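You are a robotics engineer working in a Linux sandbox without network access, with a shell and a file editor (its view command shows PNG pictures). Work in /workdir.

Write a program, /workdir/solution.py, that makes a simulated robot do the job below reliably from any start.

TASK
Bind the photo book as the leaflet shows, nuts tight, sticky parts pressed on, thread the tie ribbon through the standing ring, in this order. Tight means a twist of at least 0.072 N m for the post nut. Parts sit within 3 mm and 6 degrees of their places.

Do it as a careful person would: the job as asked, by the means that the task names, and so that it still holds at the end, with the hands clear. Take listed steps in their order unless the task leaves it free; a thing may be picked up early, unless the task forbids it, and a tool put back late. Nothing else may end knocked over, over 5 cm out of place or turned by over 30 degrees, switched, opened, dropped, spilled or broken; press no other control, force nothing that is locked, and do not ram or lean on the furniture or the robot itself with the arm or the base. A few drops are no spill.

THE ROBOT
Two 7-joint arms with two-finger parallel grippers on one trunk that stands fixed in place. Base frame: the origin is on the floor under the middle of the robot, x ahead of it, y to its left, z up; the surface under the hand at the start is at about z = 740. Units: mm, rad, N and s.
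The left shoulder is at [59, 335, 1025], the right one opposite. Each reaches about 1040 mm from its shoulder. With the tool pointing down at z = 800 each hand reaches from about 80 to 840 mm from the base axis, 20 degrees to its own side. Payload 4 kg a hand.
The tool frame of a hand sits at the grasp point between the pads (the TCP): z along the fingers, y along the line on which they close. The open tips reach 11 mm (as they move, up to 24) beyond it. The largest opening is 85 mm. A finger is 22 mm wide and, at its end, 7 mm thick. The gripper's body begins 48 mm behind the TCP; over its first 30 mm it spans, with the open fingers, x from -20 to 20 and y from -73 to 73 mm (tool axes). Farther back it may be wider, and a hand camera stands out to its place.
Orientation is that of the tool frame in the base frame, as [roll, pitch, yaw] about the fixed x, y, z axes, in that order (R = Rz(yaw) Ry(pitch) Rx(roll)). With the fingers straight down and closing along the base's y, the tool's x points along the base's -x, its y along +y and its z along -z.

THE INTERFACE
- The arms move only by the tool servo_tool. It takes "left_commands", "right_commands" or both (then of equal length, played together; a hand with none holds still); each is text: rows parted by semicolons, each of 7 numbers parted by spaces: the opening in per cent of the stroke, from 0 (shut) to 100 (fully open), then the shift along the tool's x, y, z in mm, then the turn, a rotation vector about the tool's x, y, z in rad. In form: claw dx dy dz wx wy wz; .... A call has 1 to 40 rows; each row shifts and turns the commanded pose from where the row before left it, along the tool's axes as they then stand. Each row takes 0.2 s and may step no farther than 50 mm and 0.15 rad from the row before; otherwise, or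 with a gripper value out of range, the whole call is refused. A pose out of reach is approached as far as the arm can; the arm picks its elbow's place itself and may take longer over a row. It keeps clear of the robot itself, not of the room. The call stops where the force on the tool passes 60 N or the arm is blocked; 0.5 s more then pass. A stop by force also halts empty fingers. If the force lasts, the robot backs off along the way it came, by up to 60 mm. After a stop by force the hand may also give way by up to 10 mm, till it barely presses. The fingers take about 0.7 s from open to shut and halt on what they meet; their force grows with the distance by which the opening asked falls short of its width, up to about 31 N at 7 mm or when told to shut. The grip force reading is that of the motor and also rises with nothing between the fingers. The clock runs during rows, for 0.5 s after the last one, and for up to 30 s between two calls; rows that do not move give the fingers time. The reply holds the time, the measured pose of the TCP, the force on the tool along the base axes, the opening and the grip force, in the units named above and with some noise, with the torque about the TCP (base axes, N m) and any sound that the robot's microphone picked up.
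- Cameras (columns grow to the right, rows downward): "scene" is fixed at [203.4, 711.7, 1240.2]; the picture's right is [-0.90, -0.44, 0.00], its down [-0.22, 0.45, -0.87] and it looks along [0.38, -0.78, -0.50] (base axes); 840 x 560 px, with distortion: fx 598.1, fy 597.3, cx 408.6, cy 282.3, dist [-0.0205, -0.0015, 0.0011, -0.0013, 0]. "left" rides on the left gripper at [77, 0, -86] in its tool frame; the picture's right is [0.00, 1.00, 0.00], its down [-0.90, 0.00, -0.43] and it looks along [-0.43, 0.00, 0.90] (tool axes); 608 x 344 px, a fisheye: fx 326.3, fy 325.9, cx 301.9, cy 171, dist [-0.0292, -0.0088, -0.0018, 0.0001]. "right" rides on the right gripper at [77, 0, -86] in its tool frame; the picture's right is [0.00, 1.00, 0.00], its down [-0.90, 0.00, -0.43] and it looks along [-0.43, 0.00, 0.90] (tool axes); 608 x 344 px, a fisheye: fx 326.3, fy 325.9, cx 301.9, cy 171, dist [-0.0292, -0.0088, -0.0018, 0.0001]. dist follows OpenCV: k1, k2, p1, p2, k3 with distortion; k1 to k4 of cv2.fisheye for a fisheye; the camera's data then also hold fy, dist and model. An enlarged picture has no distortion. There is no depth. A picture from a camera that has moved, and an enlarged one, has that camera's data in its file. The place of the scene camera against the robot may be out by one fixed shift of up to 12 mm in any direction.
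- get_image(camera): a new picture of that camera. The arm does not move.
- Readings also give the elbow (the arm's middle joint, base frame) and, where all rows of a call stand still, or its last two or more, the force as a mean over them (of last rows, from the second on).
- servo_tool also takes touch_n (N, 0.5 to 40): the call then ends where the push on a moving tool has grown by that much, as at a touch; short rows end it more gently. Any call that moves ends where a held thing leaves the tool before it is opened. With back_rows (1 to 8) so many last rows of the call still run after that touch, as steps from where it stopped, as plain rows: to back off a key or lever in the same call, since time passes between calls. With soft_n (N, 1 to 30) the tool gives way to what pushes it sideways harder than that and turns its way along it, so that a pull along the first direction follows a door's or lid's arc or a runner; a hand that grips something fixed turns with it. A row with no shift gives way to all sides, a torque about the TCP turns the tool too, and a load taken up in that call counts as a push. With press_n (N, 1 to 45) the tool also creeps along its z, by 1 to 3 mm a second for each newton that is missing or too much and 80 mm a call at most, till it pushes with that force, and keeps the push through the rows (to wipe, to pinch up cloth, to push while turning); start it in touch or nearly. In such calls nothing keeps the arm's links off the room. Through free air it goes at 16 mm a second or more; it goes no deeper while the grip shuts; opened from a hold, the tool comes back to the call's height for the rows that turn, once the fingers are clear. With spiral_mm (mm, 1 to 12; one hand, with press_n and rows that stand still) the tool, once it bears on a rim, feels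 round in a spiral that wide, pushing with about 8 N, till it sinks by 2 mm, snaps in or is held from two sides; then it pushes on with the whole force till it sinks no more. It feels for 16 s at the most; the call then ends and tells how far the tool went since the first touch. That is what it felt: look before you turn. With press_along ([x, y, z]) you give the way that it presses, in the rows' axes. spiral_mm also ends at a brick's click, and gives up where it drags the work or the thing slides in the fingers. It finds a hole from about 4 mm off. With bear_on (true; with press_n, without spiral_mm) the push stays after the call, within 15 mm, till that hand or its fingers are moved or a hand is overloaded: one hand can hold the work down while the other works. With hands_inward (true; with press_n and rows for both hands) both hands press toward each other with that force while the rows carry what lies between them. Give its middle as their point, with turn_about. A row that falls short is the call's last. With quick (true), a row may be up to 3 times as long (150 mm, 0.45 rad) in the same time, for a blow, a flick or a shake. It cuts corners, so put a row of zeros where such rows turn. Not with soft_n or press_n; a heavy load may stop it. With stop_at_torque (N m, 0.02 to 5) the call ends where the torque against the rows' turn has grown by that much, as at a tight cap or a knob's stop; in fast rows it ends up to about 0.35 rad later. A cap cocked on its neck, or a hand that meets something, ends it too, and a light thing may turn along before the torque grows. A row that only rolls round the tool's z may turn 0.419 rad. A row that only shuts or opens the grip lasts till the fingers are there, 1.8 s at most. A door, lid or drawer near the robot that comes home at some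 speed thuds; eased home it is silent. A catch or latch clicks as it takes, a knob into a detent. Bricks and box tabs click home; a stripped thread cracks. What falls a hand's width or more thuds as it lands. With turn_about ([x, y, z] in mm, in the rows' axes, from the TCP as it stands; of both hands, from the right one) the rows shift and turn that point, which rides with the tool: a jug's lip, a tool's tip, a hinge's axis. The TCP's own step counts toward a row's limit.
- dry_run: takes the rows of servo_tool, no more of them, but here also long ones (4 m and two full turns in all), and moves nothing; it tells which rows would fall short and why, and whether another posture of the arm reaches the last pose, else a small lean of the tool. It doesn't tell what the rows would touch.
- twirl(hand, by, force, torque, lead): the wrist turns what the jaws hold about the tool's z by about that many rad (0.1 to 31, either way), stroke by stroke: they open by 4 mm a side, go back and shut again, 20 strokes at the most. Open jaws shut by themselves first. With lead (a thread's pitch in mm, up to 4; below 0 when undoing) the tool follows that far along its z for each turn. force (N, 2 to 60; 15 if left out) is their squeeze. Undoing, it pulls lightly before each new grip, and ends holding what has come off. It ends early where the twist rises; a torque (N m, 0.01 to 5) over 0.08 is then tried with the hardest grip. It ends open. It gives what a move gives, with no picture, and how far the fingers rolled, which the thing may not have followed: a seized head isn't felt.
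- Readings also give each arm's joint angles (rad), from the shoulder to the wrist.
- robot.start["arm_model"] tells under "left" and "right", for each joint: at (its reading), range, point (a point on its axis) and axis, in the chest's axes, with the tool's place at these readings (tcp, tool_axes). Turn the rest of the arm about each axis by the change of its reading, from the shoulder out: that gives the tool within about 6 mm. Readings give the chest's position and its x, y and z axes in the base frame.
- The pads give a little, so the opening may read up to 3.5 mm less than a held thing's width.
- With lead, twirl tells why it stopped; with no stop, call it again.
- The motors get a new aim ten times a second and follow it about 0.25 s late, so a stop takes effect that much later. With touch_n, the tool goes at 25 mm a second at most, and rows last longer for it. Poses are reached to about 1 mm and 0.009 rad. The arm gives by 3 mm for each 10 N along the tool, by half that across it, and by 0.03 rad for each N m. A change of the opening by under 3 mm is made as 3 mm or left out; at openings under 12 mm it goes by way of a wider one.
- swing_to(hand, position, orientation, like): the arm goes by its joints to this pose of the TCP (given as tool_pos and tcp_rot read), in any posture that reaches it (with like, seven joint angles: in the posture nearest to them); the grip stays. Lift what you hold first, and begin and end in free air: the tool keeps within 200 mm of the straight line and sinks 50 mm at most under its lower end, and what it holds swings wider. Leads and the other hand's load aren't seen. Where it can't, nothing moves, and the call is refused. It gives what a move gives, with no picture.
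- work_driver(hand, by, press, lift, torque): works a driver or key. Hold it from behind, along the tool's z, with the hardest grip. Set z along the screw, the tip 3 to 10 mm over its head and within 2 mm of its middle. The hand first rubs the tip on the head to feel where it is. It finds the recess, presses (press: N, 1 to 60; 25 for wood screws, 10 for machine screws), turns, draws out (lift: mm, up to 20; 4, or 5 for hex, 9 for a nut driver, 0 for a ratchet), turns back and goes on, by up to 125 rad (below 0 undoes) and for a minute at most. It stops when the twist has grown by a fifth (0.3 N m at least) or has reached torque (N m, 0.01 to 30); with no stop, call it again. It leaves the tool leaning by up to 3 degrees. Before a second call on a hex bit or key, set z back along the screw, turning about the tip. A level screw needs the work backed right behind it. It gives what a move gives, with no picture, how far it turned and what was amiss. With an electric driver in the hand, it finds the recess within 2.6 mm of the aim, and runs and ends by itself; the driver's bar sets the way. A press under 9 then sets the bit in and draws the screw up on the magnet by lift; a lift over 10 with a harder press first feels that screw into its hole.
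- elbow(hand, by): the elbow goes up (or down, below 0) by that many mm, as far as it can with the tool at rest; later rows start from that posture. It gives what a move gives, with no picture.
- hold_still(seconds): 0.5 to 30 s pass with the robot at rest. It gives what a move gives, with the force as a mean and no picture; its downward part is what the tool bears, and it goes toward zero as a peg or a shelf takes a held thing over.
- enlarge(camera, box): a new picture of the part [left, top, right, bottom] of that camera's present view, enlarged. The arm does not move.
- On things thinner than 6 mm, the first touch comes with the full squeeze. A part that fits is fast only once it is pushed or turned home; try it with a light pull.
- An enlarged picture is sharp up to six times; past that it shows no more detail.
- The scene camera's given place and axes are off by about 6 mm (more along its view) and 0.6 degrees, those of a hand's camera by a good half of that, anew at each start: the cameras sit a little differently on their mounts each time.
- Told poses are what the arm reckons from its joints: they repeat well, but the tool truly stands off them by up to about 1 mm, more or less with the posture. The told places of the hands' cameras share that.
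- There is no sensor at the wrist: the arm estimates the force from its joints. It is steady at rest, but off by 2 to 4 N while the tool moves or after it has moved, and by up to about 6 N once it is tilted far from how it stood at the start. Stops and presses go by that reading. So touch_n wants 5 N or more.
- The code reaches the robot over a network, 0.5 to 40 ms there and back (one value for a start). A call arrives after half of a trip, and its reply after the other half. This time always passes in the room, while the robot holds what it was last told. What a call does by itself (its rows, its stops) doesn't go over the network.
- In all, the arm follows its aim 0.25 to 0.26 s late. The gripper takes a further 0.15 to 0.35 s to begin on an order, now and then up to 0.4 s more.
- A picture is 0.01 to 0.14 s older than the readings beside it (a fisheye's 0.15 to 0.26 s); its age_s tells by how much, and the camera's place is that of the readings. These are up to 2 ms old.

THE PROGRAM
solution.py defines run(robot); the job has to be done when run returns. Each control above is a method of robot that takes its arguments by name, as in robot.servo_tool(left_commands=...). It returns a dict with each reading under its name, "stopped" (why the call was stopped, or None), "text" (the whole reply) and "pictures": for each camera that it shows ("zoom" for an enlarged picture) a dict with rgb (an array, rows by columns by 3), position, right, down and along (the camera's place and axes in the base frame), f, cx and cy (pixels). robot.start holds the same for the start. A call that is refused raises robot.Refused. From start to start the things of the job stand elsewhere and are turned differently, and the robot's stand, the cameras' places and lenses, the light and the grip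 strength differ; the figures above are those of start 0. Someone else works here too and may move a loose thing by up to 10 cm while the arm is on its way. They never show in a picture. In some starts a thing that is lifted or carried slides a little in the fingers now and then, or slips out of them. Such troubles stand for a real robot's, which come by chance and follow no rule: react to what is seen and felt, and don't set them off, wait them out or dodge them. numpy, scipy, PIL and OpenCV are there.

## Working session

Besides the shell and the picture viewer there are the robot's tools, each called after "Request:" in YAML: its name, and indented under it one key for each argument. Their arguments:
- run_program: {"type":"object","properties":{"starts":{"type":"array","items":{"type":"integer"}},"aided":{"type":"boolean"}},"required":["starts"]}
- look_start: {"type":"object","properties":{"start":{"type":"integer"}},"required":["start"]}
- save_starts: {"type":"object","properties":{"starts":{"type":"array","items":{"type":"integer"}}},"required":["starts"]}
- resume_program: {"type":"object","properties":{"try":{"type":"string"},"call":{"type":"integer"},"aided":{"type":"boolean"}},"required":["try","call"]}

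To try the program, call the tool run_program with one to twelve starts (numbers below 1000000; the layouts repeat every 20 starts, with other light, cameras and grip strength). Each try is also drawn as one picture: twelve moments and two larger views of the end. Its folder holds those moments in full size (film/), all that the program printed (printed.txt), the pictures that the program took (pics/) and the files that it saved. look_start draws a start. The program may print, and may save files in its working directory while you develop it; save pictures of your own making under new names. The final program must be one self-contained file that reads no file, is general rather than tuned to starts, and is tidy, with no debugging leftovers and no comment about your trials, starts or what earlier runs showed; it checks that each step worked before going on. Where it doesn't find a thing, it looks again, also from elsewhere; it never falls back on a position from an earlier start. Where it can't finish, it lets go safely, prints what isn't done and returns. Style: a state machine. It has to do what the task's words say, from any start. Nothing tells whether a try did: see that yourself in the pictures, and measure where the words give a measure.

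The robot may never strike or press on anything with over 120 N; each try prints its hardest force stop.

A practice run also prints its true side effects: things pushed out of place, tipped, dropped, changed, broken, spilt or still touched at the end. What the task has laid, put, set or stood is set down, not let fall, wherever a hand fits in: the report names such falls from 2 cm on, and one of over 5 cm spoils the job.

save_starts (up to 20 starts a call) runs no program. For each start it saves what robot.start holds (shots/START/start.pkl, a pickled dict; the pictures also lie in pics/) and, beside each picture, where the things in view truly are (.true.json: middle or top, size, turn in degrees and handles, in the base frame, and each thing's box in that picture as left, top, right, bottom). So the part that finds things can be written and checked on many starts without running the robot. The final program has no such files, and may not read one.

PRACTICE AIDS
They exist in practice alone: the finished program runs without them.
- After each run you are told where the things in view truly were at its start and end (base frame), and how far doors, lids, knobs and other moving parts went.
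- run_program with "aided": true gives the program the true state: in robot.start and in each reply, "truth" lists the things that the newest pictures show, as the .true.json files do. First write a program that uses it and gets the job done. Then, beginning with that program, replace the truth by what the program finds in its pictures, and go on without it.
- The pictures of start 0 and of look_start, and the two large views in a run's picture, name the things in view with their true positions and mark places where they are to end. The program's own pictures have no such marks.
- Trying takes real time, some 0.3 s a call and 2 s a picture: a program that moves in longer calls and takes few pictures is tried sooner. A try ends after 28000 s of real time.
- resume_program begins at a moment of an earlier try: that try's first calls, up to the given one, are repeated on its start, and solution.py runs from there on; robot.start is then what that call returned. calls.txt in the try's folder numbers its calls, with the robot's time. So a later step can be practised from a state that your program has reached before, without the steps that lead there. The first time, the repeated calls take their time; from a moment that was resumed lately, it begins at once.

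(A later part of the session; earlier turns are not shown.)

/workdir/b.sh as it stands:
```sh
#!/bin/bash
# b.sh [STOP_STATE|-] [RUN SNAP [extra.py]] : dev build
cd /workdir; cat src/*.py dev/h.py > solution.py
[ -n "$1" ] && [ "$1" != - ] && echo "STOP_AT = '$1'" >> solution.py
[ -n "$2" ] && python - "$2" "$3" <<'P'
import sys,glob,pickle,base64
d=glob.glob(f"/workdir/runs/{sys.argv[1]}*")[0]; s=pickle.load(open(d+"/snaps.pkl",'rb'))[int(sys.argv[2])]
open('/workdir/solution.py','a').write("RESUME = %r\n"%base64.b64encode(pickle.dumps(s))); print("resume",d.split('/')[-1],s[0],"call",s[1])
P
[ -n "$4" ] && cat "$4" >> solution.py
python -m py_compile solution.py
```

```bash
cd /workdir; cat src/d_parts.py
```

```text
# ---------------------------------------------------------------- the parts

# A part's origin is the middle of its underside. Its x runs along the book from the posts to the
# tags. The jig's origin is that of the back cover lying in it.

RACK = 754.0
JIG_HEIGHT = 790.0
JIG_FLOOR = -38.0
JIG_BASE = shift(0, -40, JIG_FLOOR)
POSTS = np.array([(-44, 19, 0), (-44, -19, 0)], float)
POST_TOP = 38.0
HOOP_HEIGHT = 12.0
NUT_HEIGHT = 11.0

GREY = Tint((-0.05, 0.05), (-0.04, 0.04), 0.3)
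WOOD = Tint((0.05, 0.7), (-0.46, -0.11))
BRASS = Tint((-0.1, 0.8), (-9.0, -0.21), yellow=0.19)
PINK = Tint((-0.14, 0.5), (0.045, 0.24), 0.45)
PALE = Tint((-0.2, 0.55), (0.025, 0.3), 0.6)
CREAM = Tint((-0.18, 0.09), (-0.13, 0.12), 0.55)
RED = Tint((0.55, 9.0), (-0.1, 0.5))
GREEN = Tint((-0.6, -0.12), (-0.4, -0.1), 0.3)
BLUE = Tint((-0.5, -0.08), (0.1, 0.6))
YELLOW = Tint((-0.3, 0.16), (-9.0, -0.33))
PURPLE = Tint((-0.04, 0.5), (0.24, 9.0))
ORANGE = Tint((0.12, 0.7), (-0.5, -0.2))
TEAL = Tint((-9.0, -0.35), (-0.2, 0.2))


def holes_at(x, z):
    return np.concatenate([circle((x, y, z), HOLE_RADIUS, inward=True) for y in POSTS[:, 1]])


def page_edges():
    """The outline of a page; beside the photo it must not be taken for the photo's own."""
    edges = np.r_[rectangle(108, 58, 2, 2), holes_at(-44, 2)]
    edges[edges[:, 0] > -32, 10] = 1.0
    return edges


def heart_corners():
    lobe = [(7.5 + 7.5 * math.cos(a), 5.5 + 7.5 * math.sin(a)) for a in np.radians(np.arange(-45, 166, 15))]
    return [(0, -13)] + lobe + [(-x, y) for x, y in reversed(lobe)]


def post_edges(posts, lowest):
    """The edges of posts from a height up, as seen from an eye."""
    heights = np.arange(max(lowest, POST_TOP - 16), POST_TOP - 1.4, 1.0)
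    tips = [circle(post + POST_TOP * UP, 1.5, room=1.3) for post in posts]
    return lambda eye: np.concatenate(tips + [cylinder_sides(eye, post, 2.5, heights) for post in posts])


JIG_EDGES = rectangle(190, 210, JIG_FLOOR - 1, 11, 4, (0, -40))
TAG_EDGES = np.r_[polygon([(35, 11), (26, 20), (-35, 20), (-35, -20), (26, -20), (35, -11)], 1.5, 1.5),
                  circle((24, 0, 1.8), 7, inward=True)]
GREEN_TAG_EDGES = np.r_[TAG_EDGES[TAG_EDGES[:, 0] > 9], rectangle(39.4, 36, 1.5, 0, middle=(-13.3, 0))]
GREEN_TAG_HEAD = np.r_[polygon([(35, 11), (26, 20), (7, 20), (7, -20), (26, -20), (35, -11)], 1.5, 1.5),
                       circle((24, 0, 1.8), 7, inward=True)]
COVER_EDGES = rectangle(108, 58, 3, 3)
NUT_EDGES = np.r_[circle((0, 0, NUT_HEIGHT), 2.8, inward=True), circle((0, 0, NUT_HEIGHT), 6.7, room=1.2)]
HOOP = around(24)[:, [0, 2, 1]] * 8 + HOOP_HEIGHT * UP
HOOP_SPOKES = unit(HOOP - HOOP_HEIGHT * UP)
HOOP_EDGES = np.concatenate([edge_rows(HOOP + out * HOOP_SPOKES + (0, side, 0), unit(out * HOOP_SPOKES + (0, side, 0)), UP)
                             for out in (-1, 1) for side in (-1.2, 1.2)])

COVER_BODY = lattice((-54, 54), (-29, 29), (2, 3))
RING_BODY = lattice((-10.8, 10.8), (-10.8, 10.8), (0.1, 2.9))
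NUT_BODY = np.concatenate([around(20) * radius + z * UP for radius, z in ((5.8, 0), (7.6, 3.6), (7.6, 10.3), (6.7, 11))])


@dataclasses.dataclass(frozen=True, eq=False)
class Part:
    """What a part looks like and how it is taken.

    spot yields rough poses from any view, and measure gives an exact one from close views, or None.
    A part with a body has been tipped out, and may lie any way up.
    """

    name: str
    tint: Tint
    spot: Callable
    measure: Callable
    radius: float
    thickness: float
    width: float
    grip: tuple
    squeeze: float = 5.0
    edges: np.ndarray = None
    outline: np.ndarray = None
    body: list = None
    holes: float = 0.0
    pattern: float = 4.0


def spot_jig(view):
    """Where a wide view shows a wooden plate of the size of the jig's base, or None."""
    for patch in patches(view, solid(view, WOOD, 4, 8), JIG_HEIGHT + JIG_FLOOR, 25000, 46000):
        middle, sides, angle = cv2.minAreaRect(patch[:, :2].astype(np.float32))
        if abs(min(sides) - 190) < 14 and abs(max(sides) - 210) < 14:
            yaw = math.radians(angle + (90 if sides[0] > sides[1] else 0))
            return level(*middle, JIG_HEIGHT + JIG_FLOOR, wrap(yaw + math.pi / 2, math.pi) - math.pi / 2) @ inverse(JIG_BASE)
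    return None


def shows_sheet(part, view, pose):
    """Whether a sheet's own colour shows between its holes."""
    return view.share(part.tint, apply(pose, lattice(part.holes + span(6, 2), span(10, 2), part.thickness))) > 0.55


def spot_sheets(part, view):
    holes = find_holes(view, level(*view.middle[:2], RACK + part.thickness), view.radius)
    for a, b in hole_pairs(holes, 3.5):
        across = holes[b] - holes[a]
        middle = view.eye + ((holes[a] + holes[b]) / 2 - view.eye) * HOLE_SPACING / np.linalg.norm(across)
        yaw = wrap(math.atan2(across[1], across[0]), math.pi) - math.pi / 2
        poses = np.array([level(*middle, way) @ shift(-part.holes, 0, -part.thickness) for way in (yaw, yaw + math.pi)])
        pose = clearest([view], part.edges, poses, 1.5) if part.holes else poses[0]
        if shows_sheet(part, view, pose):
            yield pose


def spot_shapes(part, view):
    mask = solid(view, part.tint, part.pattern, 4)
    outline = (part.edges if part.outline is None else part.outline)[::2]
    size, middle = np.ptp(outline[:, :2], axis=0), shift(*outline[:, :2].mean(0), 0)
    outline, slack = np.c_[apply(inverse(middle), outline[:, :3]), outline[:, 3:]], span(size.max() / 4, size.max() / 32)
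    for patch in patches(view, mask, RACK + part.thickness, 0.3 * size.prod(), 1.6 * size.prod()):
        poses = variations(level(*patch.mean(0)[:2], RACK), x=slack, y=slack, yaw=span(math.pi, 0.12))
        pose, score = best_cover(view, mask, outline, poses, 2.5)
        if score > 0.3:
            poses = variations(pose, x=span(6, 1), y=span(5, 1), yaw=np.r_[span(0.12, 0.03), math.pi + span(0.12, 0.03)])
            yield clearest([view], part.edges[::2], poses @ inverse(middle), 1.0)


def spot_brass(part, view):
    for patch in patches(view, solid(view, BRASS, 4, 4.5), RACK - 3, 90, 900):
        extent = 2 * cv2.minEnclosingCircle(patch[:, :2].astype(np.float32))[1]
        if part is NUT or extent > 20:
            yield level(*patch.mean(0) - part.thickness / 2 * UP)


def nearest_spot(part, view, guess):
    return min(part.spot(part, view), key=lambda pose: gap(place(pose), place(guess)), default=None)


def measure_flat(part, views, guess):
    guess = nearest_spot(part, views[0], guess)
    if guess is None:
        return None
    pose, share = fit_edges(views, part.edges, guess, LYING_AT_ANY_HEIGHT, (4, 2, 1, 1))
    if share < 0.7:
        pose, share = fit_edges(views, part.edges, pose, ANY_WAY, (4, 3, 2, 1, 1))
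    return pose if share > 0.5 else None


def blob_middle(views, tint, near, within):
    """The point at which the views' rays through the nearest blob of a tint meet."""
    matrix, wanted = np.zeros((3, 3)), np.zeros(3)
    for view in views:
        blobs = [patch.mean(0) for patch in patches(view, solid(view, tint, 4, 4.5), near[2], 70)]
        blob = min(blobs, key=lambda middle: gap(middle, near), default=None)
        if blob is None or gap(blob, near) > within:
            return None
        ray = unit(blob - view.eye)
        across = np.eye(3) - np.outer(ray, ray)
        matrix, wanted = matrix + across, wanted + across @ blob
    return np.linalg.solve(matrix + 1e-3 * np.eye(3), wanted + 1e-3 * near)


def measure_cover(part, views, guess):
    guess = nearest_spot(part, views[0], guess)
    if guess is None:
        return None
    pose, _ = fit_body(views, part.tint, part.body, variations(guess, z=span(10, 5), roll=span(0.2, 0.2), pitch=span(0.2, 0.2)), 3)
    pose, share = fit_edges(views, part.edges, pose, ANY_WAY, (3, 2, 1, 1))
    posts = lattice(POSTS[0, 0], POSTS[:, 1], np.arange(8, 36, 2))
    ways = [pose, pose @ turn(0, 0, math.pi)]
    shown = [np.mean([view.share(BRASS, apply(way, posts)) for view in views]) for way in ways]
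    return ways[np.argmax(shown)] if share > 0.5 and max(shown) > 0.4 else None


def tumbled(middle, height, spins):
    """Poses in which a thing may lie with its middle, at a height above its foot, near a point."""
    slants = [(0, 0)] + [(yaw, slant) for yaw in span(math.pi, math.pi / 6)[1:] for slant in (0.4, 0.8, 1.2, 1.6)]
    return [level(*middle + offset, yaw) @ turn(slant, 0, 0) @ level(0, 0, -height, spin)
            for yaw, slant in slants for spin in spins for offset in (np.zeros(3), *(2.5 * around(4)))]


def measure_nut(part, views, guess):
    middle = blob_middle(views, BRASS, apply(guess, (0, 0, NUT_HEIGHT / 2)), 20)
    if middle is None:
        return None
    pose, share = fit_body(views, BRASS, part.body, tumbled(middle, 6.5, [0]))
    if abs(pose[2, 2]) > 0.9:
        pose = pose if pose[2, 2] > 0 else pose @ shift(0, 0, 14) @ turn(math.pi, 0, 0)
        pose = fit_body(views, BRASS, part.body, [pose])[0]
        if clearest(views, NUT_EDGES[:24], np.array([pose, pose @ shift(0, 0, 3)]))[2, 3] > pose[2, 3] + 1:
            pose = pose @ shift(0, 0, 14) @ turn(math.pi, 0, 0)
    return pose if share > 0.6 else None


def measure_ring(part, views, guess):
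    middle = blob_middle(views, BRASS, place(guess), 20)
    if middle is None:
        return None
    pose, share = fit_body(views, BRASS, part.body, tumbled(middle, 1.5, span(0.6, 0.3)), 12)
    ways = [pose @ shift(0, 0, 1.5) @ turn(flip, 0, 0) @ level(0, 0, -1.5, spin)
            for flip in (0, math.pi) for spin in (0, math.pi / 2)]
    ways = np.array([way for way in ways if apply(way, HOOP)[:, 2].min() > TABLE - 2] or ways)
    return clearest(views, HOOP_EDGES, ways, 1.0) if share > 0.5 else None


def confirm(part, views, view, pose):
    """The pose of a measured part as one more view shows it, or None if it is no longer there."""
    if part.tint is BRASS:
        misses = outline_misses(view, distance_outside(view, BRASS), part.body, pose[None])
        return pose if np.mean(abs(misses) < 1.2) > 0.3 else None
    pose, share = fit_edges([view], part.edges, pose, LYING, (3, 2, 1, 1))
    return pose if share > 0.45 else None


def measure_posts(view, book, posts, lowest):
    """The pose of the book, going by what shows of its posts above a height, or None."""
    edges = post_edges(posts, lowest)
    pose = clearest([view], edges, variations(book, x=span(4, 0.4), y=span(4, 0.4)))
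    pose, share = fit_edges([view], edges, pose, leeway(3, 3, 0, 0, 0, len(posts) - 1), (1.2, 1.2, 1.2))
    return pose if share > 0.35 else None


def page(name, tint):
    return Part(f"{name} page", tint, spot_sheets, measure_flat, 70, 2, 58, (-40, 0, -2.5), edges=page_edges(), holes=-44)


PAGES = [page("blue", BLUE), page("yellow", YELLOW), page("purple", PURPLE), page("orange", ORANGE), page("teal", TEAL)]
SPACER = Part("spacer", CREAM, spot_sheets, measure_flat, 45, 3, 58, (0, 0, -2),
              edges=np.r_[rectangle(20, 58, 3, 3), holes_at(0, 3)])
FRONT_COVER = Part("front cover", PINK, spot_sheets, measure_flat, 70, 3, 58, (-40, 0, -2),
                   edges=np.r_[COVER_EDGES, holes_at(-44, 3)], holes=-44)
BACK_COVER = Part("back cover", PINK, spot_shapes, measure_cover, 85, 3, 42.5, (-44, 0, 16), 8, COVER_EDGES, body=COVER_BODY)
GREEN_TAG = Part("green tag", GREEN, spot_shapes, measure_flat, 55, 1.5, 40, (28, 0, -2.5), 4, GREEN_TAG_EDGES, GREEN_TAG_HEAD)
WHITE_TAG = Part("white tag", PALE, spot_shapes, measure_flat, 55, 1.5, 40, (23, 0, -2.5), 4, TAG_EDGES, pattern=14)
HEART = Part("heart", RED, spot_shapes, measure_flat, 30, 4, 26, (0, 0, 0.8), 4, polygon(heart_corners(), 4, 4, 1))
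RING = Part("standing ring", BRASS, spot_brass, measure_ring, 34, 3, 2.1, (0, 0, 4), 8, body=RING_BODY)
NUT = Part("nut", BRASS, spot_brass, measure_nut, 28, NUT_HEIGHT, 15, (0, 0, 2), 8, NUT_EDGES, body=NUT_BODY)
```

```bash
cd /workdir; cat src/e_hand.py
```

```text
# ---------------------------------------------------------------- handling the parts

HOVER = 35.0
SLANT = math.atan2(0.90, 0.43)
LEANS = np.radians([0, 8, -8, 14, -14, 20, -20, 25, -25])
STEEPEST_LEAN = math.radians(65)
HOOP_WIDTH = 18.0


class Sighting(NamedTuple):
    """A part, its measured pose, and the views that show it."""

    part: Part
    pose: np.ndarray
    views: list


class Grip(NamedTuple):
    """The tool's pose in a part's frame, and the width of what the jaws meet there."""

    pose: np.ndarray
    width: float


def upending_grip(pose, height, closing, width, side=1):
    """A grip from above on a tilted thing, from which a lean about the closing line stands it up."""
    down = -unit(UP - closing * (UP @ closing))
    toward_top = np.cross(closing, down)
    slant = toward_top @ pose[:3, 2]
    way = np.sign(slant) if abs(slant) > 0.25 else side
    tips = apply(pose, (0, 0, height)) + 5 * slant * toward_top + 2 * down
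    tool = pose_of(np.c_[way * toward_top, way * closing, down], tips) @ shift(0, 0, -tip_reach(width))
    return Grip(inverse(pose) @ tool, width)


def upending_grips(part, pose):
    """The ways to take a nut or the ring, however it lies."""
    if part is RING:
        closing, width = (pose[:3, 1], part.width) if abs(pose[2, 1]) < abs(pose[2, 0]) + 0.45 else (pose[:3, 0], HOOP_WIDTH)
        return [upending_grip(pose, HOOP_HEIGHT, closing, width, side) for side in (1, -1)]
    closings = around(12) if abs(pose[2, 2]) > 0.97 else [unit(np.cross(UP, pose[:3, 2]))]
    return [upending_grip(pose, NUT_HEIGHT / 2, closing, part.width) for closing in closings]


def clutter(sighting, grip):
    """How much of the places where the fingers come down is taken up by other parts."""
    sides = grip.width / 2 + np.array([3, 8, 13])
    soles = apply(sighting.pose @ grip.pose, lattice(span(12, 4), np.r_[-sides, sides], tip_reach(grip.width)))
    return min(1 - view.share(WOOD, soles) - view.share(GREY, soles) for view in sighting.views)


class Hand(Arm):
    """An arm that measures parts from close by, takes them and puts them down."""

    def __init__(self, link, side):
        super().__init__(link, side)
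        self.part = self.hold = self.source = None
        self.held_width = 0.0

    def look_round(self, point, radius):
        """Views of a point from three sides."""
        self.opening = FULL_OPENING
        return [self.watch(point, radius, 200, self.sign * yaw, SLANT) for yaw in np.radians([10, 120, 230])]

    def look_down(self, point, radius, distance=200):
        self.opening = FULL_OPENING
        return self.watch(point, radius, distance, self.sign * math.pi / 2)

    def inspect(self, part, guess):
        """Measures a part that seems to lie at a pose; None if it is not there."""
        middle = apply(guess, (0, 0, part.thickness / 2))
        views = self.look_round(middle, part.radius) if part.body else [self.look_down(middle, part.radius)]
        pose = part.measure(part, views, guess)
        return None if pose is None else Sighting(part, pose, views)

    def suits(self, *poses):
        return all(self.chain.reach(pose) <= EASY_REACH + 5 and self.can_work(pose) for pose in poses)

    def level_grip(self, sighting, goal, yaws):
        """A grip for a part that stays level on its way to a goal, leaning no more than the reach asks for."""
        part, (x, y, z) = sighting.part, sighting.part.grip
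        if sighting.pose[2, 3] < RACK - 3:
            z = max(z, 0.5)
        for lean, yaw in itertools.product(LEANS, yaws):
            grip = pinch((x, y, z), yaw, part.width, lean)
            if self.suits(sighting.pose @ grip, goal @ grip):
                return Grip(grip, part.width)
        raise Trouble(f"the {self.side} arm cannot reach the {part.name}")

    def shallow_grip(self, sighting, goal):
        """A grip for a part that leaves the finger tips no room to lean in."""
        part = sighting.part
        for yaw in (0, math.pi):
            tool = self.eased(goal @ pinch(part.grip, yaw, part.width), place(goal))
            grip = inverse(goal) @ raised(tool, 8 * math.sin(math.pi - tilt(tool)))
            if self.can_work(sighting.pose @ grip) and self.can_work(tool):
                return Grip(grip, part.width)
        raise Trouble(f"the {self.side} arm cannot reach the {part.name}")

    def take(self, sighting, grip):
        """Closes the jaws on a part, if it still lies where it was seen, and lifts it."""
        part, pose, views = sighting
        self.opening = grip.width + (10 if part is NUT else 14)
        self.travel(pose @ grip.pose @ shift(0, 0, -HOVER))
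        self.wait()
        pose = confirm(part, views, self.look(apply(pose, (0, 0, part.thickness / 2)), part.radius), pose)
        if pose is None:
            raise Trouble(f"the {part.name} has moved")
        target = pose @ grip.pose
        if not self.go(target @ shift(0, 0, 6 - HOVER), target, pace=3, touch_n=9):
            if np.linalg.norm(place(self.pose) - place(target)) > 2:
                raise Trouble(f"the fingers meet something beside the {part.name}")
            self.go(self.pose @ shift(0, 0, -0.5))
        self.jaws(grip.width - part.squeeze)
        if abs(self.width - grip.width) > min(1.8, 0.5 * grip.width):
            raise Trouble(f"the jaws have not closed on the {part.name}")
        self.part, self.hold, self.source, self.held_width = part, inverse(self.pose) @ pose, self.pose, self.width
        self.move(raised(self.pose, HOVER), pace=8)
        self.check_hold()

    def holds(self):
        return self.part is not None and abs(self.width - self.held_width) < min(1.5, 0.5 * self.held_width)

    def check_hold(self):
        if not self.holds():
            raise Trouble(f"the {self.part.name} has slipped from the fingers")

    def aim_for(self, goal):
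        """The tool pose that brings the held part to a pose."""
        return goal @ inverse(self.hold)

    def carry(self, target):
        self.travel(target)
        self.wait()
        self.check_hold()

    def regauge(self, view=None):
        """Measures how the part sits between the fingers now."""
        part, guess = self.part, self.pose @ self.hold
        view = view or self.look(apply(guess, (0, 0, part.thickness)), part.radius)
        pose, share = fit_edges([view], part.edges, guess, BETWEEN_PADS, (4, 2, 1, 1))
        if share < 0.45:
            raise Trouble(f"the {part.name} has shifted in the fingers")
        self.hold = inverse(self.pose) @ pose

    def approach(self, target, heights):
        """Comes down over a pose in steps, each of which improves the aim."""
        for height in heights:
            self.move(raised(target, height), pace=10)

    def lower(self, target, force=6):
        """Goes down slowly, and tells whether it got there without touching anything."""
        return self.go(target, pace=1, touch_n=force)

    def release(self, by=10):
        self.jaws(max(self.width + by, 16))
        self.part = None
        self.move(raised(self.pose, HOVER + 10), pace=10)

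    def set_down(self, target):
        """Lowers the held part until it bears, near a tool pose, and lets go."""
        self.carry(raised(target, 20))
        self.move(raised(target, 5), pace=5)
        self.lower(raised(target, -4), 5)
        self.release()

    def stand_up(self, spot):
        """Sets the held nut or ring down on its foot."""
        outward = place(spot) - self.chain.shoulder
        targets = [self.aim_for(spot @ turn(0, 0, yaw)) for yaw in span(math.pi, math.pi / 6)[1:]]
        for target in sorted(targets, key=lambda pose: -(pose[:3, 2] @ unit(outward) + 0.2 * pose[:3, 0] @ spot[:3, 0] * -1)):
            excess = math.acos(-target[2, 2]) - STEEPEST_LEAN
            if excess > 0:
                middle = apply(spot, (0, 0, self.part.thickness / 2))
                target = raised(swung(target, middle, excess * unit(np.cross(target[:3, 2], -UP))), 3)
            if self.suits(target):
                return self.set_down(target)
        raise Trouble(f"the {self.side} arm cannot stand the {self.part.name} up")

    def push(self, force):
        """Comes down on what lies just below, and presses on it without dragging it along."""
        self.wait(3)
        idle = self.reading("force")[2]
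        if self.lower(raised(self.pose, -8), 5):
            raise Trouble("there is nothing to press on")
        spot = place(self.pose)
        inward = unit((self.chain.shoulder - spot) * (1, 1, 0))
        for _ in range(14):
            step = (spot - place(self.pose)) * (0.7, 0.7, 0) + 0.4 * inward - 1.5 * UP
            stopped = self.play([[*(self.pose[:3, :3].T @ step), 0, 0, 0]] + [[0] * 6] * 2)["stopped"]
            pressed = self.reading("force")[2] - idle >= force
            if pressed or stopped:
                break
        self.wait(10)
        self.forget_aim()
        if not pressed:
            raise Trouble("the press has not built up")

    def press(self, point, yaw, force=22):
        """Presses on a point with the shut finger tips."""
        target = self.eased(pinch(point, yaw, 0), point, 0.3)
        self.opening = 0
        self.travel(raised(target, HOVER))
        self.approach(target, (8, 6, 4.5))
        self.push(force)
        self.go(raised(self.pose, HOVER + 10), pace=5)

    def let_go(self):
        """Puts back what the hand holds, opens it and takes it up out of the way."""
        if self.holds():
            self.go(raised(self.pose, HOVER), pace=8)
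            self.set_down(self.source)
        else:
            self.part = None
            self.jaws(self.width + 8)
            self.go(raised(self.pose, HOVER), pace=8)
```

```bash
cd /workdir; cat src/f_job.py; cat dev/h.py
```

```text
# ---------------------------------------------------------------- the job

SHEETS = [sheet for leaf in PAGES for sheet in (leaf, SPACER)] + [FRONT_COVER]
FLOORS = np.cumsum([BACK_COVER.thickness] + [sheet.thickness for sheet in SHEETS])
STACK_TOP = FLOORS[-1]
THREAD_PITCH = 0.8
NUT_TORQUE = 0.1
ATTEMPTS = 5

GREEN_TAG_SEAT = shift(45.5, 0, -1.35)
HEART_SEAT = shift(-11, 0, 3)
WHITE_TAG_SEAT = shift(45, 0, 3)
RING_SEAT = shift(34, 0, 4.5)

COVER_SPOT = shift(-35, -110, JIG_FLOOR)
RING_SPOT = shift(42, -103, JIG_FLOOR)
NUT_SPOTS = [shift(80, -128, JIG_FLOOR), shift(80, -82, JIG_FLOOR)]


class State(enum.Enum):
    FIND_JIG = "finding the jig"
    CALIBRATE = "measuring the cameras"
    PARK_COVER = "laying out the back cover"
    PARK_RING = "laying out the standing ring"
    PARK_NUT = "laying out the nuts"
    GREEN_TAG = "laying the green tag in the jig"
    BACK_COVER = "laying the back cover in the jig"
    PRESS_COVER = "pressing the back cover on the green tag"
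    SHEET = "stacking the pages, the spacers and the front cover"
    SQUARE = "squaring the stack"
    SET_NUT = "setting the nuts on the posts"
    TIGHTEN_NUT = "tightening the nuts"
    HEART = "sticking on the heart"
    WHITE_TAG = "sticking on the white tag"
    RING = "sticking on the standing ring"
    RIBBON = "threading the ribbon"
    DONE = "done"
    GIVEN_UP = "given up"


def offset(goal, pose):
    """How far a pose is off its goal: sideways, in height, in heading and in tilt (degrees)."""
    miss = inverse(goal) @ pose
    return np.array([gap(place(miss), (0, 0)), abs(miss[2, 3]), *np.degrees([abs(heading(miss)), tilt(miss)])])


class Job:
    """The steps of the leaflet. Each state's method checks its work and returns the next state."""

    def __init__(self, robot):
        link = Link(robot)
        self.left, self.right = self.hands = Hand(link, "left"), Hand(link, "right")
        self.active = None
        self.jig = self.front = self.ring = None
        self.books, self.left_at, self.nuts = {}, {}, []
        self.laid = self.tight = self.failures = 0
        self.nut_height = None

    # ------------------------------------------------------------ shared steps

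    def rest(self, hand):
        y = hand.sign * 335 if self.jig is None else self.jig[1, 3] + hand.sign * 380
        hand.travel(level(390, y, 940) @ FINGERS_DOWN)

    def use(self, hand):
        """Hands the table over to one arm."""
        if self.active is not hand:
            self.rest(self.left if hand is self.right else self.right)
            self.active = hand
        return hand

    def nearer_hand(self, point):
        return min(self.hands, key=lambda hand: gap(hand.chain.shoulder, point))

    def board(self, hand):
        """The middle of the board on a hand's side of the jig."""
        return apply(self.jig, (-244 * hand.sign, -83, 756.5 - JIG_HEIGHT))

    def is_loose(self, part, pose):
        """Whether a thing at a pose is not in the book, not laid out, not the ribbon and not of the other kit."""
        x, y, _ = apply(inverse(self.jig), place(pose))
        taken = [*self.nuts, self.left_at.get(RING)] if part is NUT else []
        return (not (abs(x) < 75 and abs(y) < 42) and not (y > 70 and (x > 250 or abs(x) < 60))
                and all(spot is None or gap(place(spot), place(pose)) > 16 for spot in taken))

    def guesses(self, hand, part):
        """Where a part may be: where it was left, and then what ever wider looking about shows."""
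        if part in self.left_at:
            yield self.left_at.pop(part)
        for out, ahead, yaw in ((25, 0, 90), (0, 25, 0), (-110, -20, 90), (100, -50, 135), (100, 60, 45), (-230, 0, 45)):
            hand.opening = FULL_OPENING
            view = hand.watch(self.board(hand) + (ahead, hand.sign * out, 0), 210, 370, hand.sign * math.radians(yaw))
            found = [pose for pose in part.spot(part, view) if self.is_loose(part, pose)]
            yield from sorted(found, key=lambda pose: gap(place(pose), place(self.jig)))[:3]

    def find(self, hand, part):
        self.use(hand)
        for guess in self.guesses(hand, part):
            in_reach = hand.chain.reach(pinch(place(guess), 0, 0)) < EASY_REACH + 40
            sighting = hand.inspect(part, guess) if in_reach else None
            if sighting is not None:
                return sighting
        raise Trouble(f"the {part.name} is not to be seen")

    def measure_jig(self, hand):
        view = hand.look_down(place(self.jig @ JIG_BASE), 150, 300)
        pose, share = fit_edges([view], JIG_EDGES, self.jig, LYING_AT_ANY_HEIGHT, (12, 6, 3, 1.5, 1.5))
        if share < 0.4:
            raise Trouble("the jig does not show clearly")
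        self.jig = level(*place(pose)[:2], JIG_HEIGHT, heading(pose))

    def measure_laid(self, hand, part, goal):
        """The pose of a flat part that should lie at a goal, or None if it does not show there."""
        view = hand.look_down(apply(goal, (0, 0, part.thickness)), part.radius + 5)
        guess = clearest([view], part.edges, variations(goal, x=span(4, 1), y=span(4, 1), yaw=span(0.1, 0.025)), 0.7)
        pose, share = fit_edges([view], part.edges, guess, leeway(3, 3, 2, 2, 2, 3), (2, 1, 1, 1))
        return pose if share > 0.5 and (part.spot is not spot_sheets or shows_sheet(part, view, pose)) else None

    def check_laid(self, hand, part, goal, limits):
        pose = self.measure_laid(hand, part, goal)
        if pose is None:
            raise Trouble(f"the {part.name} does not show in its place")
        if (offset(goal, pose) > limits).any():
            self.left_at[part] = pose
            raise Trouble(f"the {part.name} does not lie right")
        return pose

    def book(self, hand):
        """The back cover's pose as one hand measures it."""
        if hand.side not in self.books:
            cover = self.measure_laid(self.use(hand), BACK_COVER, self.jig)
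            if cover is None:
                raise Trouble("the back cover does not show in the jig")
            self.books[hand.side] = levelled(cover)
        return self.books[hand.side]

    def onto_posts(self, hand, seat, posts, floor, depth):
        """Lowers the held part over posts; tells how far it went down on them."""
        for _ in range(3):
            hand.carry(hand.aim_for(self.book(hand) @ shift(28, 0, POST_TOP + 6) @ seat))
            view = hand.look(apply(self.book(hand), posts.mean(0) + (14, 0, POST_TOP + 3)), 48)
            hand.regauge(view)
            book = measure_posts(view, self.book(hand), posts, floor + 1)
            if book is None:
                raise Trouble("the posts do not show")
            target = hand.aim_for(raised(book, POST_TOP) @ seat)
            hand.approach(target, (6, 4.5, 3, 1.5))
            hand.lower(raised(target, -depth), 5)
            hand.check_hold()
            sunk = target[2, 3] - hand.pose[2, 3]
            if sunk > 2:
                self.books[hand.side] = book
                return sunk
            hand.move(raised(target, 6), pace=5)
        raise Trouble(f"the {hand.part.name} does not go onto the posts")

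    def upend(self, part, spot):
        """Takes a nut or the ring as it lies, and stands it on the jig's base."""
        hand = self.right
        sighting = self.find(hand, part)
        grips = [grip for grip in upending_grips(part, sighting.pose) if hand.suits(sighting.pose @ grip.pose)]
        if not grips:
            raise Trouble(f"the {part.name} lies out of reach")
        grips.sort(key=lambda grip: clutter(sighting, grip))
        hand.take(sighting, grips[2 * self.failures % len(grips)])
        hand.stand_up(self.jig @ spot)
        sighting = hand.inspect(part, self.jig @ spot)
        if sighting is None or tilt(sighting.pose) > 0.25:
            self.left_at[part] = self.jig @ spot
            raise Trouble(f"the {part.name} does not stand")
        return levelled(sighting.pose)

    # ------------------------------------------------------------ the states

    def find_jig(self):
        hand = self.use(self.left)
        for x, y, yaw in ((540, 10, 90), (480, -20, 45), (620, -20, 0), (540, 90, 0), (540, -90, 60)):
            view = hand.watch(np.array([x, y, JIG_HEIGHT + JIG_FLOOR]), 260, 450, math.radians(yaw))
            hand.grey = table_grey([view])
            self.jig = spot_jig(view)
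            if self.jig is not None:
                self.right.wall = self.jig[1, 3] - 600
                return State.CALIBRATE
        raise Trouble("the jig is not to be seen")

    def calibrate(self):
        for hand in self.hands:
            self.use(hand)
            middle = self.board(hand)
            views = [hand.watch(middle, 170, distance, hand.sign * math.radians(yaw + 15 * self.failures), math.radians(slope))
                     for yaw, slope, distance in ((0, 65, 330), (45, 80, 260), (90, 65, 260), (90, 90, 330), (135, 70, 260), (180, 80, 260))]
            hand.grey = table_grey(views)
            calibrate(hand, views, middle)
        self.measure_jig(self.right)
        return State.PARK_COVER

    def park_cover(self):
        hand, spot = self.right, self.jig @ COVER_SPOT
        sighting = self.find(hand, BACK_COVER)
        hand.take(sighting, hand.level_grip(sighting, spot, (0, math.pi)))
        hand.set_down(hand.aim_for(spot))
        self.left_at[BACK_COVER] = self.check_laid(hand, BACK_COVER, spot, (6, 3, 8, 5))
        return State.PARK_RING

    def park_ring(self):
        self.left_at[RING] = self.upend(RING, RING_SPOT)
        return State.PARK_NUT

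    def park_nut(self):
        self.nuts.append(self.upend(NUT, NUT_SPOTS[len(self.nuts)]))
        return State.PARK_NUT if len(self.nuts) < len(POSTS) else State.GREEN_TAG

    def green_tag(self):
        hand = self.use(self.right)
        self.measure_jig(hand)
        goal, sighting = self.jig @ GREEN_TAG_SEAT, self.find(hand, GREEN_TAG)
        hand.take(sighting, hand.level_grip(sighting, goal, (0, math.pi)))
        hand.carry(hand.aim_for(raised(goal, 16)))
        hand.regauge()
        target = hand.aim_for(goal)
        hand.approach(target, (14, 10, 7, 4))
        hand.lower(raised(target, 0.2))
        for way in (1, -1, 0):
            hand.go(hand.aim_for(goal @ shift(0, way, 0)), pace=1)
        hand.release(6)
        self.check_laid(hand, GREEN_TAG, goal, (1.8, 2, 2.5, 3))
        return State.BACK_COVER

    def back_cover(self):
        hand = self.right
        sighting = self.find(hand, BACK_COVER)
        hand.take(sighting, hand.level_grip(sighting, self.jig, (math.pi, 0)))
        hand.carry(hand.aim_for(raised(self.jig, 20)))
        hand.regauge()
        target = hand.aim_for(self.jig)
        hand.approach(target, (18, 16, 14, 12))
        if not hand.lower(raised(target, 2.5), 8) and hand.pose[2, 3] > target[2, 3] + 4:
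            raise Trouble("the back cover does not go between the guides")
        hand.release(12)
        self.check_laid(hand, BACK_COVER, self.jig, (1.8, 2.5, 2, 2))
        return State.PRESS_COVER

    def press_cover(self):
        hand = self.use(self.right)
        hand.press(apply(self.jig, (30, 0, BACK_COVER.thickness)), heading(self.jig), 25)
        self.book(self.right)
        self.book(self.left)
        return State.SHEET

    def sheet(self):
        part, floor = SHEETS[self.laid], FLOORS[self.laid]
        hand, seat = self.right if part is SPACER else self.left, shift(POSTS[0, 0] - part.holes, 0, 0)
        sighting = self.find(hand, part)
        grip = hand.level_grip(sighting, raised(self.book(hand), POST_TOP + 6) @ seat, (math.pi, 0) if part.holes else (0, math.pi))
        hand.take(sighting, grip)
        self.onto_posts(hand, seat, POSTS, floor, 5)
        lowest = 12 + 12 * math.sin(math.pi - tilt(grip.pose))
        hand.go(hand.aim_for(raised(self.book(hand), max(floor + 3, lowest)) @ seat), pace=3, touch_n=8)
        hand.release(8)
        self.check_laid(hand, part, raised(self.book(hand), floor) @ seat, (2.5, 2.5, 4, 4))
        self.laid += 1
        return State.SHEET if self.laid < len(SHEETS) else State.SQUARE

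    def square(self):
        hand = self.use(self.nearer_hand(place(self.jig)))
        book = self.book(hand)
        grips = (book @ pinch((24, 0, 11), yaw, 58, lean) for lean in LEANS for yaw in (0, math.pi))
        target = next((grip for grip in grips if hand.suits(grip)), None)
        if target is None:
            raise Trouble("the stack is out of reach")
        hand.opening = 74
        hand.travel(raised(target, HOVER))
        hand.approach(target, (HOVER - 2, HOVER - 4, HOVER - 6))
        if not hand.go(target, pace=3, touch_n=9):
            raise Trouble("the fingers do not pass the stack")
        hand.jaws(54)
        hand.release(14)
        self.check_laid(hand, FRONT_COVER, raised(book, FLOORS[-2]), (2, 2.5, 2.5, 3))
        return State.SET_NUT if self.tight < len(POSTS) else State.HEART

    def set_nut(self):
        post = POSTS[self.tight]
        hand, seat = self.nearer_hand(apply(self.jig, post)), shift(*post)
        if self.nuts[self.tight] is not None:
            self.left_at[NUT], self.nuts[self.tight] = self.nuts[self.tight], None
        sighting = self.find(hand, NUT)
        if tilt(sighting.pose) > 0.25:
            self.left_at[NUT] = sighting.pose
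            self.nuts[self.tight] = self.upend(NUT, NUT_SPOTS[self.tight])
            return State.SET_NUT
        sighting = sighting._replace(pose=level(*place(sighting.pose), heading(self.jig)))
        yaw = math.pi if hand is self.left else 0
        hand.take(sighting, Grip(pinch(NUT.grip, yaw, NUT.width), NUT.width))
        self.nut_height = POST_TOP - self.onto_posts(hand, seat, POSTS[self.tight:], STACK_TOP, 6)
        return State.TIGHTEN_NUT

    def tighten_nut(self):
        hand = self.active
        post = levelled(self.book(hand) @ shift(*POSTS[self.tight]))
        hand.part = None
        for stroke in range(9):
            if stroke or hand.width > NUT.width + 2:
                hand.opening = NUT.width + 8
                yaw = heading(hand.pose @ inverse(FINGERS_DOWN))
                target = pinch(apply(post, (0, 0, max(self.nut_height, STACK_TOP) + 2.5)), yaw, NUT.width)
                if gap(place(hand.pose), place(target)) > 5:
                    hand.travel(raised(target, HOVER))
                hand.go(target, pace=2, touch_n=9)
            reply = hand.link.call("twirl", hand=hand.side, by=7.5, lead=THREAD_PITCH, torque=NUT_TORQUE)
            hand.forget_aim()
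            self.nut_height -= THREAD_PITCH * reply["fingers rolled"] / (2 * math.pi)
            tight = "torque asked for" in (reply["stopped"] or "")
            if tight:
                break
        hand.opening = NUT.width + 8
        hand.move(raised(hand.pose, HOVER), pace=8)
        sighting = hand.inspect(NUT, raised(post, STACK_TOP))
        if sighting is None:
            return State.SET_NUT
        self.nut_height = sighting.pose[2, 3] - post[2, 3]
        if not tight or self.nut_height > STACK_TOP + 1.5:
            raise Trouble("the nut is not tight")
        self.tight += 1
        return State.SET_NUT if self.tight < len(POSTS) else State.HEART

    def front_cover(self):
        """The front cover's pose as the right hand measures it."""
        if self.front is None:
            hand = self.use(self.right)
            self.front = levelled(self.check_laid(hand, FRONT_COVER, raised(self.book(hand), FLOORS[-2]), (4, 2.5, 4, 3)))
        return self.front

    def stick_on(self, part, seat, glue):
        """Lays a flat sticky part on the front cover and presses on it above its glue."""
        hand, goal = self.right, self.front_cover() @ seat
        sighting = self.find(hand, part)
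        hand.take(sighting, hand.shallow_grip(sighting, goal) if part is HEART else hand.level_grip(sighting, goal, (0,)))
        hand.carry(hand.eased(hand.aim_for(raised(goal, 16)), place(goal)))
        hand.regauge()
        target = hand.eased(hand.aim_for(goal), place(goal))
        hand.approach(target, (10, 7, 5, 3))
        hand.lower(raised(target, 0.5), 5)
        hand.release(6)
        pose = self.check_laid(hand, part, goal, (2, 2, 4, 5))
        hand.press(apply(pose, (*glue, part.thickness)), heading(goal))
        self.check_laid(hand, part, goal, (2.5, 2, 5, 5))

    def heart(self):
        self.stick_on(HEART, HEART_SEAT, (0, 2))
        return State.WHITE_TAG

    def white_tag(self):
        self.stick_on(WHITE_TAG, WHITE_TAG_SEAT, (-13, 0))
        return State.RING

    def ring_on(self):
        hand, goal = self.right, self.front_cover() @ RING_SEAT
        sighting = self.find(hand, RING)
        if tilt(sighting.pose) > 0.25:
            self.left_at[RING] = sighting.pose
            self.left_at[RING] = self.upend(RING, RING_SPOT)
            return State.RING
        sighting = sighting._replace(pose=levelled(sighting.pose))
        hand.take(sighting, hand.shallow_grip(sighting, goal))
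        target = hand.eased(hand.aim_for(goal), place(goal))
        hand.carry(raised(target, 16))
        hand.approach(target, (10, 7, 5, 3))
        hand.push(22)
        hand.release(14)
        sighting = hand.inspect(RING, goal)
        if sighting is None:
            raise Trouble("the standing ring does not show in its place")
        self.ring = sighting.pose
        return State.RIBBON

    def ribbon(self):
        return State.DONE

    # ------------------------------------------------------------ the machine

    def step(self, state):
        """Works one state, and after a trouble tries it again a few times."""
        methods = {State.FIND_JIG: self.find_jig, State.CALIBRATE: self.calibrate, State.PARK_COVER: self.park_cover,
                   State.PARK_RING: self.park_ring, State.PARK_NUT: self.park_nut, State.GREEN_TAG: self.green_tag,
                   State.BACK_COVER: self.back_cover, State.PRESS_COVER: self.press_cover, State.SHEET: self.sheet,
                   State.SQUARE: self.square, State.SET_NUT: self.set_nut, State.TIGHTEN_NUT: self.tighten_nut,
                   State.HEART: self.heart, State.WHITE_TAG: self.white_tag, State.RING: self.ring_on,
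                   State.RIBBON: self.ribbon}
        try:
            following = methods[state]()
        except Trouble as trouble:
            print(f"While {state.value}: {trouble}.")
            self.failures += 1
            self.recover()
            return state if self.failures < ATTEMPTS else State.GIVEN_UP
        self.failures = 0
        return following

    def recover(self):
        try:
            self.active.let_go()
        except Trouble as trouble:
            print(f"While letting go: {trouble}.")

    def finish(self):
        for hand in self.hands:
            try:
                hand.opening = FULL_OPENING
                self.rest(hand)
            except Trouble as trouble:
                print(f"While clearing the hands: {trouble}.")


def run(robot):
    job, state = Job(robot), State.FIND_JIG
    while state not in (State.DONE, State.GIVEN_UP):
        last, state = state, job.step(state)
    job.finish()
    if state is State.GIVEN_UP:
        steps = list(State)
        print("Not done:", "; ".join(step.value for step in steps[steps.index(last):steps.index(State.DONE)]))
    else:
        print("The photo book is bound and the ribbon is threaded.")


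# ================= dev harness
import sys, pickle, time, base64, traceback
np.set_printoptions(precision=2, suppress=True, linewidth=200)
LOG, SNAPS, CALLS = [], [], [0]
STOP_AT, RESUME = None, None
def who(n=2):
    f, names = sys._getframe(n), []
    while f and len(names) < 6:
        if f.f_code.co_name in ("step", "_step", "run"): break
        if not f.f_code.co_name.startswith(("<", "_")): names.append(f.f_code.co_name)
        f = f.f_back
    return [x for x in names if x not in ("watch", "look_down", "look_round", "look")]
def show(p): return "None" if p is None else "%s rpy %s" % (place(p).round(1), np.degrees(Rotation.from_matrix(p[:3, :3]).as_euler("xyz")).round(1))
def state(a, what=""):
    r = a.link.readings
    print("   ", what, a.side, "t", r["time_s"], place(a.pose), "F", a.reading("force"), "w", a.width, "g", a.reading("gripper_force"))
_look = Arm.look
def look(self, point, radius, tag=""):
    v = _look(self, point, radius)
    LOG.append(dict(jpg=cv2.imencode(".jpg", v.rgb.astype(np.uint8)[..., ::-1], [cv2.IMWRITE_JPEG_QUALITY, 97, cv2.IMWRITE_JPEG_SAMPLING_FACTOR, cv2.IMWRITE_JPEG_SAMPLING_FACTOR_444])[1], f=v.told_focus, cx=v.centre[0], cy=v.centre[1], position=v.told[:3, 3], right=v.told[:3, 0], down=v.told[:3, 1], along=v.told[:3, 2],
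                    cam=self.side, tag=tag or (who() + [""])[0], mount=self.mount, zoom=self.zoom, width=self.width, point=np.array(point), radius=radius, grey=self.grey, tool=self.pose, marks=[], fits=[], state=CURRENT[0]))
    v.log, v.index = LOG[-1], len(LOG) - 1
    return v
Arm.look = look
CURRENT = [""]
_fit = fit_edges
def fit_edges(views, edges, pose, *a, **k):
    p, s = _fit(views, edges, pose, *a, **k)
    for v in views:
        v.log["marks"].append(v.project(apply(p, (edges(apply(inverse(p), v.eye)) if callable(edges) else edges)[:, :3]))); v.log["fits"].append((pose, p, s))
    print("    fit", [v.index for v in views], "/".join(who()[:2]), "%.2f" % s, show(p), "| moved", show(inverse(pose) @ p))
    return p, s
_body = fit_body
def fit_body(views, tint, body, guesses, *a):
    t = time.time(); p, s = _body(views, tint, body, guesses, *a)
    for v in views: v.log["marks"].append(v.project(apply(p, body))); v.log["fits"].append((guesses[0], p, s))
    print("    body", [v.index for v in views], "/".join(who()[:2]), "%.2f" % s, show(p), "tilt %.0f" % np.degrees(tilt(p)), "%.1fs" % (time.time() - t))
    return p, s
_offset = offset
def offset(goal, pose):
    print("    off", show(inverse(goal) @ pose)); return _offset(goal, pose)
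_call = Link.call
def call(self, control, **k):
    CALLS[0] += 1
    r = _call(self, control, **k)
    side = "left" if "left_commands" in k or k.get("hand") == "left" else "right"
    if r.get("stopped"):
        print("    STOP", "/".join(who()[:4]), "touch" if "changed by as much" in r["stopped"] else r["stopped"][:150], r.get(side + "_tool_pos"), r.get(side + "_force"))
    if control == "twirl": print("    twirl", r["fingers rolled"], r.get(side + "_tool_pos"), r.get(side + "_force"), r.get(side + "_torque"), r.get(side + "_gripper_width"))
    for l in r.get("text", "").split("\n"):
        if "out of reach" in l: print("    SHORT", "/".join(who()[:4]), l[:250])
        if "sound" in l or "heard" in l or "microphone" in l: print("    SOUND", "/".join(who()[:4]), l[:200])
    return r
Link.call = call
def traced(cls, name):
    f = getattr(cls, name)
    def _g(self, *a, **k):
        try: return f(self, *a, **k)
        finally: state(self, name)
    setattr(cls, name, _g)
for _n in ("jaws", "push"): traced(Hand, _n)
def freeze(job):
    names = {v: k for k, v in globals().items() if isinstance(v, Part)}; names.update({p: i for i, p in enumerate(PAGES)})
    d = {k: v for k, v in vars(job).items() if k not in ("left", "right", "hands", "active", "left_at")}
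    d["left_at"] = {names[k]: v for k, v in job.left_at.items()}; d["active"] = job.active and job.active.side
    d["H"] = [{k: (names[v] if k == "part" and v is not None else v) for k, v in vars(h).items() if k not in ("link", "chain")} for h in job.hands]
    return pickle.dumps(d)
def thaw(job, blob):
    d = pickle.loads(blob); part = lambda k: PAGES[k] if isinstance(k, int) else globals()[k]
    for h, hd in zip(job.hands, d.pop("H")):
        vars(h).update(hd); h.part = None if h.part is None else part(h.part)
    vars(job).update(d); job.left_at = {part(k): v for k, v in d["left_at"].items()}; job.active = d["active"] and getattr(job, d["active"])
def experiment(job, st): return st
def run(robot):
    sys.stdout = open("out.txt", "w"); model = robot.start.get("arm_model")
    try:
        if RESUME:
            name, CALLS[0], blob, model = pickle.loads(base64.b64decode(RESUME)); robot.start["arm_model"] = model
        job, st = Job(robot), State.FIND_JIG
        if RESUME: thaw(job, blob); st = experiment(job, State[name])
        while st not in (State.DONE, State.GIVEN_UP):
            CURRENT[0] = st.name; SNAPS.append((st.name, CALLS[0], freeze(job), model))
            print("==", len(SNAPS) - 1, st.name, "call", CALLS[0], "t", job.left.link.readings["time_s"], "pic", len(LOG), "laid", job.laid, "fail", job.failures); sys.stdout.flush()
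            if st.name == STOP_AT: break
            st = job.step(st)
        print("END", st.name); job.finish()
    except Exception:
        traceback.print_exc(file=sys.stdout)
    finally:
        pickle.dump(LOG, open("log.pkl", "wb")); pickle.dump(SNAPS, open("snaps.pkl", "wb")); sys.stdout.flush()
```

```bash
cd /workdir; ./b.sh - 035 3
```

```text
resume 035_start5 PARK_RING call 109
```

Request:
resume_program:
  try: "035_start5"
  call: 109

```text
start 5: the program ran to its end; ended at 191 s after 5 calls; force stops 0; side effects: none; picture: runs/037_start5/film.png
truly, at the start (base frame, mm): green cover tag middle [552.0, -437.0, 755.0], turned -90.0 degrees; back cover middle [552.0, -282.0, 773.0], turned -90.0 degrees; blue photo page middle [540.0, 82.0, 756.0], turned -92.0 degrees; spacer strip middle [635.0, -254.0, 755.0], turned -90.0 degrees; yellow photo page middle [622.0, 213.0, 756.0], turned -89.0 degrees; spacer strip middle [635.0, -302.0, 755.0], turned -90.0 degrees; purple photo page middle [457.0, 82.0, 756.0], turned -88.0 degrees; spacer strip middle [635.0, -350.0, 755.0], turned -90.0 degrees; orange photo page middle [623.0, 83.0, 756.0], turned -91.0 degrees; spacer strip middle [635.0, -398.0, 755.0], turned -90.0 degrees; teal photo page middle [456.0, 212.0, 756.0], turned -89.0 degrees; spacer strip middle [635.0, -446.0, 755.0], turned -90.0 degrees; front cover middle [539.0, 212.0, 755.0], turned -90.0 degrees; white cover tag middle [469.0, -265.0, 755.0], turned -90.0 degrees; heart sticker middle [470.0, -342.0, 756.0], turned -90.0 degrees; standing ring middle [471.0, -311.0, 760.0], turned 2.0 degrees
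truly, at the end (base frame, mm): green cover tag middle [552.0, -437.0, 755.0], turned -90.0 degrees; back cover middle [524.0, -60.0, 771.0], turned -90.0 degrees; blue photo page middle [540.0, 82.0, 756.0], turned -92.0 degrees; spacer strip middle [635.0, -254.0, 755.0], turned -90.0 degrees; yellow photo page middle [622.0, 213.0, 756.0], turned -89.0 degrees; spacer strip middle [635.0, -302.0, 755.0], turned -90.0 degrees; purple photo page middle [457.0, 82.0, 756.0], turned -88.0 degrees; spacer strip middle [635.0, -350.0, 755.0], turned -90.0 degrees; orange photo page middle [623.0, 83.0, 756.0], turned -91.0 degrees; spacer strip middle [635.0, -398.0, 755.0], turned -90.0 degrees; teal photo page middle [456.0, 212.0, 756.0], turned -89.0 degrees; spacer strip middle [635.0, -446.0, 755.0], turned -90.0 degrees; front cover middle [539.0, 212.0, 755.0], turned -90.0 degrees; white cover tag middle [469.0, -265.0, 755.0], turned -90.0 degrees; heart sticker middle [470.0, -342.0, 756.0], turned -90.0 degrees; standing ring middle [471.0, -311.0, 760.0], turned 2.0 degrees
```

```bash
cd /workdir; cut -c1-200 runs/037_start5/out.txt; cat runs/037_start5/calls.txt | tail -8 | cut -c1-250; cat runs/037_start5/printed.txt
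```

```text
== 0 PARK_RING call 109 t 185.4 pic 0 laid 0 fail 0
Traceback (most recent call last):
  File "solution.py", line 1696, in run
    st = job.step(st)
  File "solution.py", line 1576, in step
    following = methods[state]()
  File "solution.py", line 1392, in park_ring
    self.left_at[RING] = self.upend(RING, RING_SPOT)
                         ~~~~~~~~~~^^^^^^^^^^^^^^^^^
  File "solution.py", line 1346, in upend
    sighting = self.find(hand, part)
  File "solution.py", line 1286, in find
    sighting = hand.inspect(part, guess) if in_reach else None
               ~~~~~~~~~~~~^^^^^^^^^^^^^
  File "solution.py", line 1040, in inspect
    views = self.look_round(middle, part.radius) if part.body else [self.look_down(middle, part.radius)]
                                                    ^^^^^^^^^
ValueError: The truth value of an array with more than one element is ambiguous. Use a.any() or a.all()
107 184.5 s servo_tool
108 185.4 s servo_tool
109 185.4 s enlarge
110 186.6 s servo_tool
111 189.1 s swing_to
112 190.2 s servo_tool
113 191.1 s servo_tool
114 191.1 s enlarge
```

```bash
cd /workdir; sed -i 's/views = self.look_round(middle, part.radius) if part.body else \[self.look_down(middle, part.radius)\]/views = [self.look_down(middle, part.radius)] if part.body is None else self.look_round(middle, part.radius)/' src/e_hand.py; sed -i 's/    body: list = None/    body: np.ndarray = None/' src/d_parts.py; grep -n "part.body" src/*.py; ./b.sh - 035 3
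```

```text
src/d_parts.py:174:    pose, _ = fit_body(views, part.tint, part.body, variations(guess, z=span(10, 5), roll=span(0.2, 0.2), pitch=span(0.2, 0.2)), 3)
src/d_parts.py:193:    pose, share = fit_body(views, BRASS, part.body, tumbled(middle, 6.5, [0]))
src/d_parts.py:196:        pose = fit_body(views, BRASS, part.body, [pose])[0]
src/d_parts.py:206:    pose, share = fit_body(views, BRASS, part.body, tumbled(middle, 1.5, span(0.6, 0.3)), 12)
src/d_parts.py:216:        misses = outline_misses(view, distance_outside(view, BRASS), part.body, pose[None])
src/e_hand.py:72:        views = [self.look_down(middle, part.radius)] if part.body is None else self.look_round(middle, part.radius)
resume 035_start5 PARK_RING call 109
```

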